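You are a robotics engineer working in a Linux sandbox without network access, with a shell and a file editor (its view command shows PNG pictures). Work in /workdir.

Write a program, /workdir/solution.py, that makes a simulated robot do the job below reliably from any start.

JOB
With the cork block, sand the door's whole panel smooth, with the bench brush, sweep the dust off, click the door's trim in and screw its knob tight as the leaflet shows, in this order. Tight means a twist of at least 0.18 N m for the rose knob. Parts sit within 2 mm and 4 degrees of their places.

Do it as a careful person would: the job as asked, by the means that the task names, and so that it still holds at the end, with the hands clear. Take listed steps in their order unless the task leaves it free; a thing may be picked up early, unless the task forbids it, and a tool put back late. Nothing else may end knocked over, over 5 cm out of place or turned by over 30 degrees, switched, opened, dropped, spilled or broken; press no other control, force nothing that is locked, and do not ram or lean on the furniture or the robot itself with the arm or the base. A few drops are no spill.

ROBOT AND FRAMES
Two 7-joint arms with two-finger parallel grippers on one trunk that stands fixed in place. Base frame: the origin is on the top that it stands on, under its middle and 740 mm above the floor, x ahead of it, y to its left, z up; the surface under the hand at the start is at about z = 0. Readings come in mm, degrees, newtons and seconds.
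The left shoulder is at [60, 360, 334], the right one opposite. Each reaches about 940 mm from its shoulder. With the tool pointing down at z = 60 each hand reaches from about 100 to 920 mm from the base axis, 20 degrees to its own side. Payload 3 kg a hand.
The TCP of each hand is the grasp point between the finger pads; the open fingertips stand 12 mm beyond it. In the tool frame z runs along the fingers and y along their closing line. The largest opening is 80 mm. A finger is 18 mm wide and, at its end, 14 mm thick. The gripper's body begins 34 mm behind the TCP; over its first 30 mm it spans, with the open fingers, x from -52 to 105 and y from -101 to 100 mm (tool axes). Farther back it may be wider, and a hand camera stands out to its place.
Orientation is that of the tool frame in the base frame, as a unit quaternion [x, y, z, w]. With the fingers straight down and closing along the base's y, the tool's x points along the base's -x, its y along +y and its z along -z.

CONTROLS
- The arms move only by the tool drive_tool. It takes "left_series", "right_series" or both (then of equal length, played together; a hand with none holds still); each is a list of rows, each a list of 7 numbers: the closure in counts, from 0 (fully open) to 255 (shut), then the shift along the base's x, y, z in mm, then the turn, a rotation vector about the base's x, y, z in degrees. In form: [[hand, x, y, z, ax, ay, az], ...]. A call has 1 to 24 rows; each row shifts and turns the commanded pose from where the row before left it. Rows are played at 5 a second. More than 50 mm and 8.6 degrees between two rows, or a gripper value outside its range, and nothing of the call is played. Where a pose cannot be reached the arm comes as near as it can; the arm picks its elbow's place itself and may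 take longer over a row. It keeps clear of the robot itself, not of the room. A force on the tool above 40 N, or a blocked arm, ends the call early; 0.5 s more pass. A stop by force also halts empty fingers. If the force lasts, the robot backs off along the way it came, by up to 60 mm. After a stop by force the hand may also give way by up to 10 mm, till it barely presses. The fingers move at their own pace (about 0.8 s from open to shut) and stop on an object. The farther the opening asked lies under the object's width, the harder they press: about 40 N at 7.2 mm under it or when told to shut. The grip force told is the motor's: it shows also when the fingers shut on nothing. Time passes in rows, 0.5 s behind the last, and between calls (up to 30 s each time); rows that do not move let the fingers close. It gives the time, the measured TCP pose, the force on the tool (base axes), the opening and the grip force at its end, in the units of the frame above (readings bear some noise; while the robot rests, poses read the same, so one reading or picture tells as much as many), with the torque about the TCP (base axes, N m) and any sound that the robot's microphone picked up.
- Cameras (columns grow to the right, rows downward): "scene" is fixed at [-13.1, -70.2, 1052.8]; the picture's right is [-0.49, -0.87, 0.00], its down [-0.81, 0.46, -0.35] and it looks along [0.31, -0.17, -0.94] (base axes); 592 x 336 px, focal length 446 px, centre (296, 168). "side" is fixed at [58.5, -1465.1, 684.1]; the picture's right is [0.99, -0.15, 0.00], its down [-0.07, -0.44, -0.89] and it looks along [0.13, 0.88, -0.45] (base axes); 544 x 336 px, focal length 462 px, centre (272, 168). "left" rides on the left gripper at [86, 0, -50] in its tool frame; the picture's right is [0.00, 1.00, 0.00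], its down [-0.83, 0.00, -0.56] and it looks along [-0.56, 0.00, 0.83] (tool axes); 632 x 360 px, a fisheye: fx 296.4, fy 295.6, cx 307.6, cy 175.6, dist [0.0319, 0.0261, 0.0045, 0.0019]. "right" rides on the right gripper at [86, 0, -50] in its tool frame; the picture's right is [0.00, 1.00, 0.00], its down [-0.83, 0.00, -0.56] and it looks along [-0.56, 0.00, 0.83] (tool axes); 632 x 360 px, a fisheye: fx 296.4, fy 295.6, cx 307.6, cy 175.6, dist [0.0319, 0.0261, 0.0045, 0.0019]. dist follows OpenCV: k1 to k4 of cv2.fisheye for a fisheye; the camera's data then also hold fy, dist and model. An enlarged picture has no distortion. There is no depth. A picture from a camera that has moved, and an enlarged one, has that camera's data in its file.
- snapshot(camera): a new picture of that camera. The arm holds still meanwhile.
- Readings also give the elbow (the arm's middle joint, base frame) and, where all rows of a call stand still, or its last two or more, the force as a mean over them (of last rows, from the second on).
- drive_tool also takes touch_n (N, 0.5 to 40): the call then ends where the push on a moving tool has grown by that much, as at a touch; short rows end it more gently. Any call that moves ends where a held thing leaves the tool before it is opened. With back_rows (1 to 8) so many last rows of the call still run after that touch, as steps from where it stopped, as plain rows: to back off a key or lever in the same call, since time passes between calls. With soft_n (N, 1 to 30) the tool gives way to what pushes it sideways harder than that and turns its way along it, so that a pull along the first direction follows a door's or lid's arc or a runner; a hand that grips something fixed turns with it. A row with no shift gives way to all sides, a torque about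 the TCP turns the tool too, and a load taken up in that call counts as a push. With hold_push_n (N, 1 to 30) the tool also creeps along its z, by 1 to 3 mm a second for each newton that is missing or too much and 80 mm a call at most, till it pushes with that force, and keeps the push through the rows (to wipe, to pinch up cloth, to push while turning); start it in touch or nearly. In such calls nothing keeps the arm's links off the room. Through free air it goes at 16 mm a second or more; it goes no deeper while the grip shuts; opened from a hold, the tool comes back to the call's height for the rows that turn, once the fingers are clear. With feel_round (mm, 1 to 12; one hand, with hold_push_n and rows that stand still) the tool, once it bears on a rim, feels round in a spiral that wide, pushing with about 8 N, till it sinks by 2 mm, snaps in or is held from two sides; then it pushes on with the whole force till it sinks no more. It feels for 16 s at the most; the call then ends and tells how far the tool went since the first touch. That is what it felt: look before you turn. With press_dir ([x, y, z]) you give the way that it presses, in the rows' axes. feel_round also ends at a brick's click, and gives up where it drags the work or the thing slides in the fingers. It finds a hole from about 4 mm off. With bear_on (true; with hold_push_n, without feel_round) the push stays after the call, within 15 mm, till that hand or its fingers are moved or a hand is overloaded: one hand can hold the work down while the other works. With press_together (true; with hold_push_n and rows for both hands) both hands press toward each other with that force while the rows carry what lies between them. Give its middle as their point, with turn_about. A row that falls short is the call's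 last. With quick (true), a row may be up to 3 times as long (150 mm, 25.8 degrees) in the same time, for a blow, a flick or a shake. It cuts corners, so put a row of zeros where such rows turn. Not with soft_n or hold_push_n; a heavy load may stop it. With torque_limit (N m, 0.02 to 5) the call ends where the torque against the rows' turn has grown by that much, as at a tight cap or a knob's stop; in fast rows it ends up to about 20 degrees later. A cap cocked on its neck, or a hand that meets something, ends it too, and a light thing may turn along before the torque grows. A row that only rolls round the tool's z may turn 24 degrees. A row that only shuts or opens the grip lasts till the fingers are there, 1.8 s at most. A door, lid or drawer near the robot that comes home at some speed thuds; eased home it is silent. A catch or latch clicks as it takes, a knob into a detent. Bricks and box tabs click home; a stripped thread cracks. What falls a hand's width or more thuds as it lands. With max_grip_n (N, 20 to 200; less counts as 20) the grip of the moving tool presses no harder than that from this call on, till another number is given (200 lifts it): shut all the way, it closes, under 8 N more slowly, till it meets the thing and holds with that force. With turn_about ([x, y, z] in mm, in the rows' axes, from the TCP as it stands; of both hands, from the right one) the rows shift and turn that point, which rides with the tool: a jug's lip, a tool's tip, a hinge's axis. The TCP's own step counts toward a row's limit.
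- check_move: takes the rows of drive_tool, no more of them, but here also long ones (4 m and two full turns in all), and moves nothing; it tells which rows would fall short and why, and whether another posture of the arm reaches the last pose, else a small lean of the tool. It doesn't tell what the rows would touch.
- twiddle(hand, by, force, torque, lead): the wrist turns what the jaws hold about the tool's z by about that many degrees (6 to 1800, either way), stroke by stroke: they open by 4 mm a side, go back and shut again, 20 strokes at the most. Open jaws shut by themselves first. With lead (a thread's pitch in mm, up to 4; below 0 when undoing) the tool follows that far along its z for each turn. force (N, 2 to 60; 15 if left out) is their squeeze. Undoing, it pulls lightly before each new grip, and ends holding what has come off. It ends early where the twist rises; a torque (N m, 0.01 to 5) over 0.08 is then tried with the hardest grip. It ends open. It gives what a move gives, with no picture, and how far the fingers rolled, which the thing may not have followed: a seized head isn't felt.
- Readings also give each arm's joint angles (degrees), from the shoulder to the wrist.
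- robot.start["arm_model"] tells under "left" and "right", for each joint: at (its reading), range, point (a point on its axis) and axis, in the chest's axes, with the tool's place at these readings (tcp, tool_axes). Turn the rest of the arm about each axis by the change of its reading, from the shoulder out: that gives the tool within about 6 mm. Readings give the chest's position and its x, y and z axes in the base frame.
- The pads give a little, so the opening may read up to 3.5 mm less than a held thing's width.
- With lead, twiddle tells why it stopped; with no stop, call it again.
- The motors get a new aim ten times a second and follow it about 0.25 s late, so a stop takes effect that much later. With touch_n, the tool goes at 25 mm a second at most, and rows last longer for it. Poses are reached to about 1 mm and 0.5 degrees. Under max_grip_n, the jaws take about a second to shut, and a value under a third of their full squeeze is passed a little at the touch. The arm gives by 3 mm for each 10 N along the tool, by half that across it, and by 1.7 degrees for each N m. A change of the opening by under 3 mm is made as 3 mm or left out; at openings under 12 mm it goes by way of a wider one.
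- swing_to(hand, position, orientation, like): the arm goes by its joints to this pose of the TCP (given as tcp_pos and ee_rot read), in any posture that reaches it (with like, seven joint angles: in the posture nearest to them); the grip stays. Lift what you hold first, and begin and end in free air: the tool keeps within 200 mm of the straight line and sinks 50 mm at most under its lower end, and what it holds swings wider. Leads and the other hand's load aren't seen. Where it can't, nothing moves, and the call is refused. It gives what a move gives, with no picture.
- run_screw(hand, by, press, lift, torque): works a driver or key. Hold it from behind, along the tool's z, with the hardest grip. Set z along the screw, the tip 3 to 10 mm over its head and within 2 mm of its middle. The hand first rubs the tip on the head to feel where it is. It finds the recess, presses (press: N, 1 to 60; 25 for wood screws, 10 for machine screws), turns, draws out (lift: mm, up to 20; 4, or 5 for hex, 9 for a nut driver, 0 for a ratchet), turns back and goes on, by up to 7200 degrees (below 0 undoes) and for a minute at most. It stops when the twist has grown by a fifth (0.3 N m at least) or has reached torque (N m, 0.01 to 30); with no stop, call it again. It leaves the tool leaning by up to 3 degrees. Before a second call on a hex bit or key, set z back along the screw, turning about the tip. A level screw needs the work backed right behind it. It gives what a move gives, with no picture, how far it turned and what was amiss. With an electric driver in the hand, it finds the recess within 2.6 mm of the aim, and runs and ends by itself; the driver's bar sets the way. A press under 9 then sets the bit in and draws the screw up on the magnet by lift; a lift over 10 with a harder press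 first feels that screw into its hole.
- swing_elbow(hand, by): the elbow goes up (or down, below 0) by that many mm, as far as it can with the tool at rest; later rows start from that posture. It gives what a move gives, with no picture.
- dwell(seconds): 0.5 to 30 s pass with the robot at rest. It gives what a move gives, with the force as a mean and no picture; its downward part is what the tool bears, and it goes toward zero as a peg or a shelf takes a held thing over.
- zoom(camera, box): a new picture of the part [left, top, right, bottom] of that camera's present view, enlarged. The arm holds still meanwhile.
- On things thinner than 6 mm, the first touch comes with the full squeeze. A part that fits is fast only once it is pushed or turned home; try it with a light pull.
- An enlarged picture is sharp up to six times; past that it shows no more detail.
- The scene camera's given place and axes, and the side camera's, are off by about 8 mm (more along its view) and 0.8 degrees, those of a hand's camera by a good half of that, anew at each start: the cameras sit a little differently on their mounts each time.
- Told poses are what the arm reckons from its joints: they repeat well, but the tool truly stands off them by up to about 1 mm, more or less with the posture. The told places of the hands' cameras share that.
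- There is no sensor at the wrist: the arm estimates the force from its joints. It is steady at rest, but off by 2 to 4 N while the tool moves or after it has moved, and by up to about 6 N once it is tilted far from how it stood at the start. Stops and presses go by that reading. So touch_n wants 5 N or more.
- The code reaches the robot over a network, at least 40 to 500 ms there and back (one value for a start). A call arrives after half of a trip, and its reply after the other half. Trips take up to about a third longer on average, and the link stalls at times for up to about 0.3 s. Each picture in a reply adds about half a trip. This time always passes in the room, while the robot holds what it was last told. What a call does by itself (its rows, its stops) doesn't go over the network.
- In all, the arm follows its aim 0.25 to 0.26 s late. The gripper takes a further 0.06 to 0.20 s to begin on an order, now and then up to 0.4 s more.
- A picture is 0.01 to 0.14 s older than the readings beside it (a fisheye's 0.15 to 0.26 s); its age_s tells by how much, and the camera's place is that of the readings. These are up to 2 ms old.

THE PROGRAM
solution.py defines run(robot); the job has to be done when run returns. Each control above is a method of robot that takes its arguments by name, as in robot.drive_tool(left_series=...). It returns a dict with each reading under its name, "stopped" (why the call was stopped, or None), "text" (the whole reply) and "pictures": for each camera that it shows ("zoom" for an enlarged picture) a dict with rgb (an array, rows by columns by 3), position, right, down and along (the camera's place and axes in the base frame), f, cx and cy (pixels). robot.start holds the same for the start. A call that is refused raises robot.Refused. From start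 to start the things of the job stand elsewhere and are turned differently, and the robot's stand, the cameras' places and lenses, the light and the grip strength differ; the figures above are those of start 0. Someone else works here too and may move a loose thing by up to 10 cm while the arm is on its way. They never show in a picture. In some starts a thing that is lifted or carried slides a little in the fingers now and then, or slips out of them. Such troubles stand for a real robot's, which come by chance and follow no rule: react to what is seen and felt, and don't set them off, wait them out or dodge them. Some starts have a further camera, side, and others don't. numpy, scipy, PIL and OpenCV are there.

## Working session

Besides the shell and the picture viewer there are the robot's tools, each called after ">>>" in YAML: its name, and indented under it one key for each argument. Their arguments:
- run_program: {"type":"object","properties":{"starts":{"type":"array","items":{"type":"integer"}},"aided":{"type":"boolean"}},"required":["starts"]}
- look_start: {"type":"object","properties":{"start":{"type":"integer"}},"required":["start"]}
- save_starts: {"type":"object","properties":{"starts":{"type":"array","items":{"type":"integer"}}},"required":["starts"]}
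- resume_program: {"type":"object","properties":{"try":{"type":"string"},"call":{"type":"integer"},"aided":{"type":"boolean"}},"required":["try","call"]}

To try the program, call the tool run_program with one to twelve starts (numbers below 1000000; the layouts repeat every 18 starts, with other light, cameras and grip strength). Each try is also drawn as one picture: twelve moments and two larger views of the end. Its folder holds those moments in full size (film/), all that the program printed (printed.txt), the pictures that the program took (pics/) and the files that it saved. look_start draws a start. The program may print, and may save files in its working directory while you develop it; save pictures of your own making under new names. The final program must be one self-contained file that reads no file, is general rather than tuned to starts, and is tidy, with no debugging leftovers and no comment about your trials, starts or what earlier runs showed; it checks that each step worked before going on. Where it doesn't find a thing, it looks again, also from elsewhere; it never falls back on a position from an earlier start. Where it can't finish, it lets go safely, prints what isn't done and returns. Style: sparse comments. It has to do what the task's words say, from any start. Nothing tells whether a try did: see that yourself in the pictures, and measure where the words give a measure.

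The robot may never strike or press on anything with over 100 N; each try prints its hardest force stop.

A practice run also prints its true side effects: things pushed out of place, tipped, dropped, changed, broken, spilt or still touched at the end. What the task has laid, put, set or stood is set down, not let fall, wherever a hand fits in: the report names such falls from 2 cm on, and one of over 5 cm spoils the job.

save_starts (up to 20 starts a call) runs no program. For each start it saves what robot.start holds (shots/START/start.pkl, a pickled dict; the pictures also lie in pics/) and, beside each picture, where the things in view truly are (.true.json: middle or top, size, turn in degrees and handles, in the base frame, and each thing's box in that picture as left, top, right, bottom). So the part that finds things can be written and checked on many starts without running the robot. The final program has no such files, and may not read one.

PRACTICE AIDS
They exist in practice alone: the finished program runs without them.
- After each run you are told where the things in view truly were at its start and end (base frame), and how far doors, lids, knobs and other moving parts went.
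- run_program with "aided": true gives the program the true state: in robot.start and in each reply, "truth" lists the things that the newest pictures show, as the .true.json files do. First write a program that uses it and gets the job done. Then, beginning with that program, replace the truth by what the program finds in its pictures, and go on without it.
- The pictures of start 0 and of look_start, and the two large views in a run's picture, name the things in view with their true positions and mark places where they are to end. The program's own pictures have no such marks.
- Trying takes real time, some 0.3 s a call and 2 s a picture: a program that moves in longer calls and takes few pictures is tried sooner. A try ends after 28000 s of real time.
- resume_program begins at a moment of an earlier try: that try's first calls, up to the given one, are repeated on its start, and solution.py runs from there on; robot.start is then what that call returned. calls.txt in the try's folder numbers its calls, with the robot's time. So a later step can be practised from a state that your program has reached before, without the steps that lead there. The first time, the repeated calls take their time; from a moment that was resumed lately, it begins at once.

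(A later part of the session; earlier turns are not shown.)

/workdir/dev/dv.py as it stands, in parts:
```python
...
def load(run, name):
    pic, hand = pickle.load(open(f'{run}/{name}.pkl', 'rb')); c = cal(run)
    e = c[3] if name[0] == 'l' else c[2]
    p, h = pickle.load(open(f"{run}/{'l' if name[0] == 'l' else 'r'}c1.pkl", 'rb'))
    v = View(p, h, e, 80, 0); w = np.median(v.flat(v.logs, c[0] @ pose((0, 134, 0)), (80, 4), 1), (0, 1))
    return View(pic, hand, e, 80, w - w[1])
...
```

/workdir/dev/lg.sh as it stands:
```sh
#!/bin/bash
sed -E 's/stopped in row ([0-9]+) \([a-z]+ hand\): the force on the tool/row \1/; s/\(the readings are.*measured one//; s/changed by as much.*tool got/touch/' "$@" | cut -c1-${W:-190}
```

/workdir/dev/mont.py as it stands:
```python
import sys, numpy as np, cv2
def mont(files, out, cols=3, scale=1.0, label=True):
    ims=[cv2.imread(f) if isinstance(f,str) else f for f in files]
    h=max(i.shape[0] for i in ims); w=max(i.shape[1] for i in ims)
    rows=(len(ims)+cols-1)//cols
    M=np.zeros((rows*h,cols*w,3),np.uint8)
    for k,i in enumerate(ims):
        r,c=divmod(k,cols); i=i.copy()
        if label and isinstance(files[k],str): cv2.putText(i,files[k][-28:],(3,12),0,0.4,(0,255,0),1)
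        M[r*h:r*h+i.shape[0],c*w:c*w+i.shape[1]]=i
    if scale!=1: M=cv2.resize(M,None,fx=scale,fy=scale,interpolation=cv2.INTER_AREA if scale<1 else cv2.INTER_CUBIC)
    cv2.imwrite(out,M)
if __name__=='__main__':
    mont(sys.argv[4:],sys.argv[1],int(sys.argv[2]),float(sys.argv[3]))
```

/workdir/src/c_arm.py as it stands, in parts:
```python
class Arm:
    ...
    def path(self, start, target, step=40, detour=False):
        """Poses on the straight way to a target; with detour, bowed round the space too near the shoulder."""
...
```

```bash
cd /workdir; cat dev/dv.py; cat /tmp/d.py; cat /tmp/z.py; cat /tmp/s.py; ls shots | tr '\n' ' '; python3 -c "
import json;d=json.load(open('shots/0/pics/000_scene.true.json')) if __import__('os').path.exists('shots/0/pics/000_scene.true.json') else None
print(str(d)[:1500])"; ls shots/0
```

```text
import sys, glob, pickle, json
import numpy as np, cv2
sys.path.insert(0, '/workdir/dev')
from mont import mont
exec(''.join(open(f).read() for f in sorted(glob.glob('/workdir/src/[a-y]_*.py'))))
np.set_printoptions(precision=2, suppress=True, linewidth=170)
RUNS = ['runs/017_start0', 'runs/017_start7'] + ['runs/018_start%d' % i for i in (2, 4, 8, 9, 12, 13, 16, 5)]
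def cal(run): return pickle.load(open(run + '/cal.pkl', 'rb'))
def load(run, name):
    pic, hand = pickle.load(open(f'{run}/{name}.pkl', 'rb')); c = cal(run)
    e = c[3] if name[0] == 'l' else c[2]
    p, h = pickle.load(open(f"{run}/{'l' if name[0] == 'l' else 'r'}c1.pkl", 'rb'))
    v = View(p, h, e, 80, 0); w = np.median(v.flat(v.logs, c[0] @ pose((0, 134, 0)), (80, 4), 1), (0, 1))
    return View(pic, hand, e, 80, w - w[1])
def truth(n):
    seen = {}
    for f in glob.glob(f'/workdir/shots/{n % 18}/pics/*.true.json'):
        d = json.load(open(f)); d = d if isinstance(d, list) else d.get('things', d)
        for t in d: seen[(t['name'], tuple(t['centre']))] = t
    return list(seen.values())
def bgr(v): return v.rgb[..., ::-1].copy()
def kept(f):
    pic, hand, (error, width, white), extra = pickle.load(open(glob.glob(f)[0], 'rb'))
    return View(pic, hand, error, width, white), extra
exec(open('dev/dv.py').read())
import time
NAMES={'corner rose':'rose','long beading strip':'long strip','short beading strip':'short strip','leaf backplate':'plate','cork block':'cork block','bench brush':'brush','rose knob':'knob','knob holder':'holder'}
class R: start=pickle.load(open('shots/0/start.pkl','rb'))
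arms=[Arm(R,'left'),Arm(R,'right')]
def scene(n):
    sc=Scene(pose((335,-284,30)))
    for t in truth(n):
        k=NAMES.get(t['name'])
        if k and not any(th.kind==k and norm(th.pose[:2,3]-t['centre'][:2])<3 for th in sc.things):
            yaw=t['yaw']+90*(t['size'][1]>t['size'][0])
            sc.things.append(Thing(k,pose((*t['centre'][:2],t['foot_top_z'][0]),wrap(yaw,90 if k=='rose' else 180))))
        if t['name']=='door leaflet':
            p=grid([0],np.arange(-210,211,5),np.arange(0,266,12)); p[:,0]=-96+0.51*p[:,2]
            sc.leaflets[0]=carry(pose((*t['centre'][:2],0),t['yaw']+90),p)
    p=grid([0],np.arange(190,500,5),np.arange(0,266,12)); p[:,0]=518+0.51*p[:,2]; sc.leaflets[1]=p
    sc.clutter=np.concatenate([surface(pose((260,235,0)),(-15,15,-15,15,0,110))]+[surface(pose((x,165,0)),(-11,11,-11,11,0,14)) for x in (245,305,365)])
    return sc
for n in (range(18) if __name__=="__main__" else []):
    sc=scene(n); out=[]; t0=time.time()
    jobs=[(k,[sc.door]) for k in TOOLS]+[(p[0],[sc.door@seat(p)@pose(yaw=a) for a in range(0,360,90 if p[0]=='rose' else 180)]) for p in POCKETS]+[('knob',[sc.door@pose((0,-163,-6),a) for a in range(0,360,30)])]
    for kind,places in jobs:
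        ps=[p for th in sc.things if th.kind==kind for a in arms for p in plans(a,th,places,sc.obstacles(th))]
        if not ps: out.append(kind[:2]+' NONE'); continue
        p=min(ps,key=lambda p:p.cost)
        out.append('%s%s %.0f/%.0f/%.0f%s'%(kind[:2],p.arm.side[0].upper(),p.cost,angles(p.grip.hand)[0],angles(p.grip.hand)[1],'' if p.place is places[0] else '*'))
        if kind in TRIM:
            sc.things=[t for t in sc.things if t is not p.thing]; sc.fitted.append(Thing(kind,raised(p.place,-5)))
    print(n,' '.join(out),'%.1f'%(time.time()-t0))
exec(open('/workdir/dev/dv.py').read())
fs=sorted(sum([glob.glob(g) for g in sys.argv[3:]],[]))
mont([bgr(kept(f)[0]) for f in fs],'dev/m1.png',int(sys.argv[1]),float(sys.argv[2])); print([f[-22:-4] for f in fs])
exec(open('dev/dv.py').read())
class A: pass
def resight(f, draw=True):
    v,(side,load,door,fitted,mouth)=kept(f)
    j=Job.__new__(Job); j.scene=Scene(door,[np.array([60,360,334.]),np.array([60,-360,334.])]); j.scene.fitted=[Thing(*t) for t in fitted]
    a=j.arm=A(); a.load=Grip(*load); a.pose=v.hand; a.zoom=lambda p:v
    seens=[]; global fit_pose
    fp=fit_pose
    def spy(*x):
        r=fp(*x); seens.append(r[1]); return r
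    fit_pose=spy
    h=a.load.hand
    try: m=j.sight(mouth)
    except Failed as e: print(e); m=mouth
    fit_pose=fp
    d=h@inv(a.load.hand); e=inv(mouth)@m
    print(f[5:22],load[0][:5],'%.0f'%angles(h)[1],'part',d[:3,3],angles(d),'mouth',e[:3,3],angles(e)[:1],' '.join('%d/%d'%(s[2].sum(),s[3].sum()) for s in seens))
    im=bgr(v); im[v.hidden]=im[v.hidden]*0.8
    for s in seens:
        for p,g,fr in zip(s[0],s[2],s[3]):
            if fr: cv2.circle(im,tuple(p.round().astype(int)),1,(0,255,0) if g else (0,0,255),-1)
    return im
if __name__=='__main__':
    fs=sum([sorted(glob.glob(a)) for a in sys.argv[1:]],[])
    ims=[resight(f) for f in fs]
    mont(ims[-12:],'dev/m1.png',3,0.75)
0 1 10 11 12 13 14 15 16 17 2 3 4 5 6 7 8 9 {'time_s': 0.0, 'things': [{'name': 'cork block', 'centre': [285.0, -575.0, 20.0], 'size': [96.0, 54.0, 40.0], 'yaw': 10.0, 'tilt': 0, 'foot_top_z': [0.0, 40.0], 'box': [385, 104, 428, 146]}, {'name': 'rough door paint', 'centre': [335.0, -284.0, 31.0], 'size': [180.0, 105.0, 1.0], 'yaw': -90.0, 'tilt': 0, 'foot_top_z': [30.0, 31.0], 'box': [267, 125, 338, 195]}, {'name': 'bench brush', 'centre': [218.0, -677.0, 25.0], 'size': [104.0, 36.0, 50.0], 'yaw': -18.0, 'tilt': 0, 'foot_top_z': [0.0, 50.0], 'box': [441, 104, 471, 146]}, {'name': 'door dust', 'centre': [335.0, -284.0, 31.0], 'size': [180.0, 105.0, 1.0], 'yaw': -90.0, 'tilt': 0, 'foot_top_z': [30.0, 31.0], 'box': [271, 167, 302, 193]}, {'name': 'leaf backplate', 'centre': [346.0, -671.0, 6.0], 'size': [28.0, 66.0, 11.0], 'yaw': -82.0, 'tilt': 0, 'foot_top_z': [0.0, 11.0], 'box': [409, 81, 434, 105]}, {'name': 'corner rose', 'centre': [345.0, 103.0, 10.0], 'size': [30.0, 30.0, 20.0], 'yaw': -61.0, 'tilt': 0, 'foot_top_z': [0.0, 20.0], 'box': [147, 227, 166, 244]}, {'name': 'corner rose',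 'centre': [358.0, 31.0, 10.0], 'size': [30.0, 30.0, 20.0], 'yaw': -85.0, 'tilt': 0, 'foot_top_z': [0.0, 20.0], 'box': [173, 207, 191, 225]}, {'name': 'corner rose', 'centre': [562.0, 47.0, 10.0], 'size': [30.0, 30.0, 20.0], 'yaw': -117.0, 'tilt': 0, 'foot_top_z': [0.0, 20.0], 'box': [135, 145, 149, 158]}, {'name': 'corner rose', 'centre': [448.0, 72.0, 10.0], 'size': [30.0, 30.0, 20.0], 'yaw': -59.0, 'tilt': 0, 'foot_top_z': [0.0, 20.0],
pics
start.pkl
```

```bash
cd /workdir; cat runs/021_start0/log.txt | dev/lg.sh | head -40; ls runs/021_start0/film; cat runs/021_start0/calls.txt | sed -n 78,100p | tr '\n' ';'
```

```text
door [ 334.66 -283.53   29.99] [0.1  0.11 0.  ] [ 1.5  -3.53  9.87 -0.46 -0.14  0.19] [-3.29  1.52 -0.36 -0.21  0.06  0.05]
[{'name': 'rough door paint', 'centre': [335.0, -284.0, 31.0], 'size': [180.0, 105.0, 1.0], 'yaw': -90.0, 'tilt': 0, 'foot_top_z': [30.0, 31.0]}, {'name': 'door dust', 'centre': [335.0, -284
plan cork block right cost 2 at [ 283. -572.   -0.] 12 grip [ 0.  0. 28.] [ 0. 20.] 72 to [ 335. -284.] 0
  took, close-up shift [ 1.4 -3.9  0. ] r t85 p[ 284.  -576.    53.7] a[ 7.7 20.1 -0.2] F[ 1 -2 -1] w52.6 q[-22   8 -18 161 -27  28 -22]
   STOP row 11 touch r t92 p[ 334.6 -283.    58.5] a[-0.1 20.  -0. ] F[ 1 -2  1] w52.6 q[  6   5   8 163   8  32   7]
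    press 12  r t94 p[ 334.7 -283.    58.5] a[-0.1 20.  -0.1] F[-1 -2 11] w52.6 q[  6   5   8 163   8  32   7] 
   SHORT [ 326. -355.   83.] [ 0. 20.  0.] r t101 p[ 325.  -356.2   79.5] a[ 0.1 20.1  0. ] F[ 2 -5 -1] w52.6 q[  0  -2   0 166   0  36   0]
   STOP row 11 touch r t108 p[ 284.2 -576.5   28.6] a[ 8.1 19.8  0.1] F[ 2 -3  3] w52.6 q[-21  14 -19 160 -27  23 -22]
  set down r t111 p[ 283.9 -576.7   88.2] a[ 7.9 20.   0.1] F[ 0 -2  1] w72.5 q[-21   0 -19 162 -26  35 -24]
[{'name': 'rough door paint', 'centre': [335.0, -284.0, 31.0], 'size': [180.0, 105.0, 1.0], 'yaw': -90.0, 'tilt': 0, 'foot_top_z': [30.0, 31.0]}, {'name': 'door dust', 'centre': [335.0, -284
plan brush right cost 2 at [ 220. -676.   -0.] -18 grip [ 0.  0. 41.] [ 0. 20.] 54 to [ 335. -284.] 0
  took, close-up shift [-3.  -1.1  0. ] r t137 p[ 217.2 -677.4   66.4] a[-18.2  20.    0.1] F[ 4 -4 -1] w35.5 q[-25  12 -34 154 -12  33 -30]
   STOP row 10 touch r t146 p[ 334.8 -203.4   71.8] a[-0.  20.  -0.1] F[ 3 -5  4] w35.5 q[ 23   5   4 158  15  35  14]
    press 7  r t147 p[ 334.9 -203.5   71.8] a[-0.  20.  -0.1] F[ 3 -5  5] w35.5 q[ 23   5   4 158  15  35  14] 
   STOP row 12 touch r t166 p[ 217.5 -677.5   41.7] a[-17.8  20.1   0. ] F[ 0 -4  3] w35.5 q[-29  17 -28 153 -10  28 -30]
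  set down r t169 p[ 217.4 -676.4  101.5] a[-17.8  19.9   0. ] F[ 2 -2  0] w54.5 q[-27   4 -32 154 -18  39 -26]
[{'name': 'rough door paint', 'centre': [335.0, -284.0, 31.0], 'size': [180.0, 105.0, 1.0], 'yaw': -90.0, 'tilt': 0, 'foot_top_z': [30.0, 31.0]}, {'name': 'door dust', 'centre': [335.0, -284
plan cork block right cost 2 at [ 283. -574.   -0.] 12 grip [ 0.  0. 28.] [ 0. 20.] 72 to [ 335. -284.] 0
  took, close-up shift [ 0.4 -4.   0. ] r t202 p[ 283.4 -577.1   52.5] a[ 7.9 19.8  0.1] F[ 3 -2 -2] w52.6 q[-11   9 -29 161 -23  26 -26]
   STOP row 10 touch r t210 p[ 335.3 -283.5   58.2] a[-0.1 20.   0.1] F[ 1 -2  2] w52.6 q[ 18   5  -3 163  10  32   5]
    press 12  r t211 p[ 335.5 -283.5   58. ] a[-0.1 19.8  0.1] F[-1 -3  9] w52.6 q[ 18   5  -3 163  10  32   5] 
   SHORT [ 327. -356.   83.] [ 0. 20.  0.] r t218 p[ 325.  -357.7   79.3] a[-0.3 20.7 -0.2] F[ 1 -1 -3] w52.6 q[ 10  -2  -9 166   0  36   1]
   STOP row 10 touch r t225 p[ 283.9 -577.4   28.3] a[ 8.3 20.2  0.2] F[ 2 -2  4] w52.6 q[-13  15 -26 160 -22  22 -26]
  set down r t228 p[ 283.6 -576.7   88. ] a[ 8. 20.  0.] F[ 2 -3  1] w72.5 q[-12   0 -28 162 -27  35 -24]
[{'name': 'rough door paint', 'centre': [335.0, -284.0, 31.0], 'size': [180.0, 105.0, 1.0], 'yaw': -90.0, 'tilt': 0, 'foot_top_z': [30.0, 31.0]}, {'name': 'door dust', 'centre': [335.0, -284
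plan brush right cost 2 at [ 221. -676.   -0.] -16 grip [ 0.  0. 41.] [ 0. 20.] 54 to [ 335. -284.] 0
  took, close-up shift [-3.3 -2.1  0. ] r t254 p[ 217.2 -678.3   66.4] a[-18.   20.   -0.3] F[ 2 -3 -2] w35.5 q[-13  14 -44 154  -6  32 -34]
   STOP row 11 touch r t263 p[ 335.1 -203.3   71.1] a[ 0.1 20.  -0.3] F[ 0 -3  3] w35.5 q[ 36   6  -8 158  17  36  12]
    press 7  r t264 p[ 335.2 -203.3   71.1] a[ 0.1 20.  -0.2] F[-1 -4  6] w35.5 q[ 36   6  -8 158  17  36  12] 
   STOP row 12 touch r t283 p[ 218.4 -678.3   41.2] a[-18.  20.  -0.] F[ 1 -5  2] w35.5 q[-20  18 -36 153  -3  28 -35]
  set down r t285 p[ 217.6 -677.8  101.1] a[-18.  20.  -0.] F[ 1 -4 -2] w54.7 q[-16   5 -43 154 -16  39 -28]
[{'name': 'rough door paint', 'centre': [335.0, -284.0, 31.0], 'size': [180.0, 105.0, 1.0], 'yaw': -90.0, 'tilt': 0, 'foot_top_z': [30.0, 31.0]}, {'name': 'door dust', 'centre': [335.0, -284
plan cork block right cost 2 at [ 282. -575.   -0.] 10 grip [ 0.  0. 28.] [ 0. 20.] 72 to [ 335. -284.] 0
  took, close-up shift [ 2.7 -2.5  0. ] r t314 p[ 284.1 -577.4   52.9] a[ 9.2 20.2  0.3] F[ 3 -4 -1] w52.3 q[  4  11 -42 161 -17  26 -31]
   STOP row 12 touch r t322 p[ 335.1 -283.6   58.1] a[ 0.1 20.   0. ] F[ 1 -1  2] w52.3 q[ 33   6 -17 163  13  32   3]
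    press 12  r t323 p[ 335.2 -283.6   58. ] a[ 0.1 20.   0. ] F[-2 -2 12] w52.3 q[ 33   6 -17 162  13  32   3] 
   SHORT [ 327. -356.   83.] [ 0. 20.  0.] r t337 p[ 324.9 -358.    79. ] a[-0.1 20.8 -0.1] F[-1 -1 -1] w52.3 q[ 19  -2 -19 166  -1  36   1]
   STOP row 11 touch r t344 p[ 285.1 -576.9   28.4] a[ 8.8 20.1 -0.1] F[ 2 -4  1] w52.3 q[ -6  16 -31 160 -17  21 -29]
  set down r t347 p[ 284.5 -576.7   87.6] a[ 8.8 19.9 -0.1] F[ 1 -4  1] w72.2 q[ -3   0 -37 162 -27  34 -24]
[{'name': 'rough door paint', 'centre': [335.0, -284.0, 31.0], 'size': [180.0, 105.0, 1.0], 'yaw': -90.0, 'tilt': 0, 'foot_top_z': [30.0, 31.0]}, {'name': 'door dust', 'centre': [335.0, -284
00_0s.png
01_41s.png
02_69s.png
03_105s.png
04_151s.png
05_196s.png
06_274s.png
07_344s.png
08_475s.png
09_652s.png
10_726s.png
11_839s.png
78 135.7 s drive_tool;79 137.1 s drive_tool;80 141.9 s drive_tool;81 143.3 s drive_tool;82 145.9 s drive_tool;83 147.3 s drive_tool;84 151.3 s drive_tool;85 155.3 s drive_tool;86 156.7 s drive_tool;87 161.5 s drive_tool;88 162.7 s drive_tool;89 165.6 s drive_tool;90 166.8 s drive_tool;91 168.6 s drive_tool;92 173.4 s drive_tool;93 174.4 s drive_tool;94 174.5 s zoom;95 174.7 s snapshot;96 179.5 s drive_tool;97 180.3 s drive_tool;98 180.4 s zoom;99 181.5 s drive_tool;100 185.9 s drive_tool;
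```

```bash
cd /workdir; cat runs/021_start0/log.txt | dev/lg.sh | grep -v "^\[{" | tail -n +34 | head -50
```

```text
  set down r t347 p[ 284.5 -576.7   87.6] a[ 8.8 19.9 -0.1] F[ 1 -4  1] w72.2 q[ -3   0 -37 162 -27  34 -24]
plan brush right cost 2 at [ 220. -677.   -0.] -16 grip [ 0.  0. 41.] [ 0. 20.] 54 to [ 335. -284.] 0
  took, close-up shift [-2.  -1.4  0. ] r t374 p[ 218.2 -678.1   65.6] a[-18.   20.3   0.2] F[ 0 -4 -1] w35.5 q[ -5  16 -50 153   1  32 -38]
   STOP row 13 touch r t383 p[ 334.9 -203.2   70.7] a[ 0.1 20.1  0.1] F[ 3 -3  2] w35.5 q[ 52   6 -24 158  21  36   9]
    press 7  r t384 p[ 335.  -203.2   70.6] a[ 0.1 20.3  0.1] F[ 2 -3  5] w35.5 q[ 52   6 -24 158  21  36   9] 
   STOP row 10 touch r t402 p[ 218.  -678.2   40.6] a[-18.3  20.1   0. ] F[ 2 -2  4] w35.5 q[-12  21 -42 153   4  28 -40]
  set down r t405 p[ 217.4 -678.4  100.1] a[-18.3  20.1   0. ] F[ 3 -2 -1] w54.7 q[ -4   6 -55 154 -13  39 -30]
plan cork block right cost 2 at [ 284. -574.   -0.] 11 grip [ 0.  0. 28.] [ 0. 20.] 72 to [ 335. -284.] 0
  took, close-up shift [ 1.4 -3.9  0. ] r t433 p[ 285.6 -576.7   53. ] a[ 9.1 20.   0.1] F[ 2 -3  0] w52.3 q[ 18  14 -53 162  -7  25 -38]
   STOP row 11 touch r t440 p[ 335.1 -283.5   57.5] a[ 0.  20.   0.2] F[ 1 -2  2] w52.3 q[ 56   7 -39 162  19  33  -2]
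    press 12  r t442 p[ 335.3 -283.4   57.4] a[ 0.  20.   0.2] F[-1 -3 10] w52.3 q[ 56   7 -39 162  19  33  -2] 
   SHORT [ 326. -355.   83.] [ 0. 20.  0.] r t468 p[ 324.3 -357.1   78.3] a[-0.1 20.3 -0.5] F[ 2 -1 -1] w52.3 q[ 27  -2 -26 166  -2  36   2]
   STOP row 10 touch r t475 p[ 285.4 -577.2   27.6] a[ 9.2 20.  -0.1] F[ 2 -5  4] w52.3 q[  1  18 -36 160 -11  20 -34]
  set down r t478 p[ 285.3 -576.9   87.7] a[ 9.2 20.  -0.1] F[ 0 -3  0] w72.2 q[  7   0 -47 162 -27  34 -25]
plan brush right cost 2 at [ 221. -677.   -0.] -18 grip [ 0.  0. 41.] [ 0. 20.] 54 to [ 335. -284.] 0
  took, close-up shift [-2.  -1.4  0. ] r t506 p[ 219.2 -679.4   66.1] a[-17.8  20.4   0.4] F[ 2 -2 -2] w35.5 q[  3  20 -56 153   9  33 -45]
   STOP row 11 touch r t515 p[ 334.5 -203.5   71.1] a[ 0.2 20.3 -0.3] F[ 5 -2  2] w35.5 q[106  23 -71 155  47  47  -9]
    press 7  r t516 p[ 334.5 -203.7   71.2] a[ 0.2 20.3  0. ] F[ 4 -3  7] w35.5 q[106  23 -71 155  47  47 -10] 
   STOP stopped in row 4 (right hand): the held thing left the tool; the commanded pose is now the measured one r t526 p[ 327.2 -188.6   94.7] a[ 0.1 19.9  0. ] F[ 3 -3 -1] w0.0 q[116   9 -8
plan cork block right cost 2 at [ 284. -573.   -0.] 12 grip [ 0.  0. 28.] [ 0. 20.] 72 to [ 335. -284.] 0
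  took, close-up shift [ 2.  -4.7  0. ] r t552 p[ 285.2 -578.    53.3] a[ 8.7 20.1  0. ] F[ 4 -3 -2] w52.3 q[  75  -18 -122  157  -55   40   -4]
   STOP row 12 touch r t560 p[ 335.7 -284.    58.3] a[ 0.1 20.   0. ] F[ 2 -2  2] w52.3 q[ 86  15 -64 161  35  38 -13]
    press 12  r t562 p[ 335.4 -283.6   58.3] a[ 0.1 20.   0. ] F[ 0 -3  8] w52.3 q[ 85  15 -64 161  35  37 -12] 
   STOP row 4 passed its limit at 46 N  r t563 p[ 341.6 -229.3   59.5] a[-0.2 19.9 -0.3] F[ 2 -8  3] w52.3 q[ 87  16 -58 157  37  39  -6]
    press 12  r t565 p[ 341.8 -229.8   58.2] a[-0.1 20.  -0. ] F[  0 -10  10] w52.3 q[ 86  16 -57 157  38  39  -7] 
   STOP row 2 passed its limit at 41 N  r t566 p[ 340.  -229.5   58.9] a[-1.5 19.6 -0.1] F[ 2 -7  4] w52.3 q[ 86  15 -58 158  38  38  -5]
    press 12  r t567 p[ 340.4 -229.9   58.2] a[-1.4 19.9 -0.1] F[-1 -7 13] w52.3 q[ 86  16 -57 157  38  39  -6] 
   STOP row 2 passed its limit at 50 N  r t568 p[ 340.8 -229.7   59. ] a[-1.1 19.9 -0.5] F[  2 -10   5] w52.3 q[ 86  16 -57 157  37  39  -5]
    press 12  r t570 p[ 341.  -230.1   58.3] a[-0.8 20.  -0.1] F[  0 -11  11] w52.3 q[ 85  16 -57 157  37  39  -6] 
   STOP row 2 passed its limit at 42 N  r t571 p[ 340.1 -229.7   59.5] a[-2.3 19.3 -0.5] F[ 1 -7  3] w52.3 q[ 86  15 -57 158  37  38  -4]
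    press 12  r t573 p[ 340.3 -229.7   58.3] a[-2.1 19.7 -0.3] F[  1 -10  11] w52.3 q[ 85  15 -57 157  37  38  -5] 
   STOP row 2 passed its limit at 42 N  r t574 p[ 341.2 -230.1   58.5] a[-1.7 20.  -0.5] F[ 1 -6  5] w52.3 q[ 85  16 -56 157  37  39  -5]
    press 12  r t576 p[ 341.3 -230.2   58.2] a[-1.4 20.  -0.1] F[ 0 -9 13] w52.3 q[ 85  16 -56 157  37  39  -5] 
   STOP row 2 passed its limit at 40 N  r t577 p[ 340.4 -229.8   58.8] a[-2.5 19.3 -0.4] F[ 4 -8  2] w52.3 q[ 85  15 -56 158  37  38  -4]
    press 12  r t578 p[ 340.8 -230.1   58.1] a[-2.2 19.9 -0.2] F[ -1 -10  13] w52.3 q[ 84  15 -56 157  37  39  -5] 
   STOP row 2 passed its limit at 44 N  r t579 p[ 341.3 -230.    58.6] a[-1.7 19.9 -0.7] F[  2 -10   4] w52.3 q[ 85  15 -56 157  36  39  -4]
    press 12  r t581 p[ 341.3 -230.3   58. ] a[-1.4 20.  -0.3] F[ 0 -9 12] w52.3 q[ 84  15 -56 157  37  39  -5] 
   STOP row 2 passed its limit at 44 N  r t582 p[ 340.7 -229.9   59.2] a[-2.5 19.3 -0.5] F[ 4 -9  4] w52.3 q[ 85  15 -56 158  36  38  -3]
    press 12  r t584 p[ 340.9 -230.2   58.5] a[-2.4 19.7 -0.2] F[  2 -11  11] w52.3 q[ 84  15 -56 158  37  38  -4] 
   STOP row 2 passed its limit at 50 N  r t585 p[ 341.  -228.5   58.4] a[-1.4 20.1 -0.5] F[ 2 -2  2] w52.3 q[ 84  15 -55 157  36  39  -4]
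    press 12  r t586 p[ 341.8 -228.6   58.1] a[-1.4 20.  -0.1] F[ 0 -3 15] w52.3 q[ 83  15 -55 157  36  38  -5] 
   SHORT [ 327. -355.   83.] [ 0. 20.  0.] r t609 p[ 324.3 -357.3   80.1] a[-0.  20.7 -0.2] F[ 3 -2 -2] w52.3 q[ 46  -2 -47 166  -4  36   3]
   STOP row 10 touch r t616 p[ 285.8 -577.5   28.3] a[ 9.2 20.1  0.1] F[ 2 -4  5] w52.3 q[ 12  20 -44 160   3  20 -44]
  set down r t619 p[ 285.8 -578.2   88.6] a[ 9.2 20.   0.1] F[ 2 -3  0] w72.2 q[ 30   1 -70 162 -26  34 -26]
plan brush right cost 33 at [ 323. -135.   -0.] 0 grip [ 0.  0. 41.] [ 0. 20.] 54 to [ 335. -284.] 0
   STOP row 4 touch r t653 p[ 334.1 -134.9   73.4] a[ 5.7 19.8 -0.3] F[ 5 -4  6] w54.0 q[ 67  11 -28 151  24  39  11]
plan cork block right cost 2 at [ 284. -573.   -0.] 12 grip [ 0.  0. 28.] [ 0. 20.] 72 to [ 335. -284.] 0
  took, close-up shift [ 1.5 -4.9  0. ] r t692 p[ 285.6 -578.3   53.2] a[ 9.2 20.2 -0.2] F[ 1 -6  0] w52.3 q[  60  -34 -109  156  -69   54    4]
   STOP row 10 touch r t699 p[ 334.3 -283.6   58.3] a[ 0.  20.   0.2] F[ 2 -3  4] w52.3 q[ 108  -29 -108  160  -42   41   42]
    press 12  r t700 p[ 334.4 -283.4   58.1] a[-0.  20.  -0.2] F[ 1 -4 12] w52.3 q[ 108  -29 -109  160  -42   41   42] 
```

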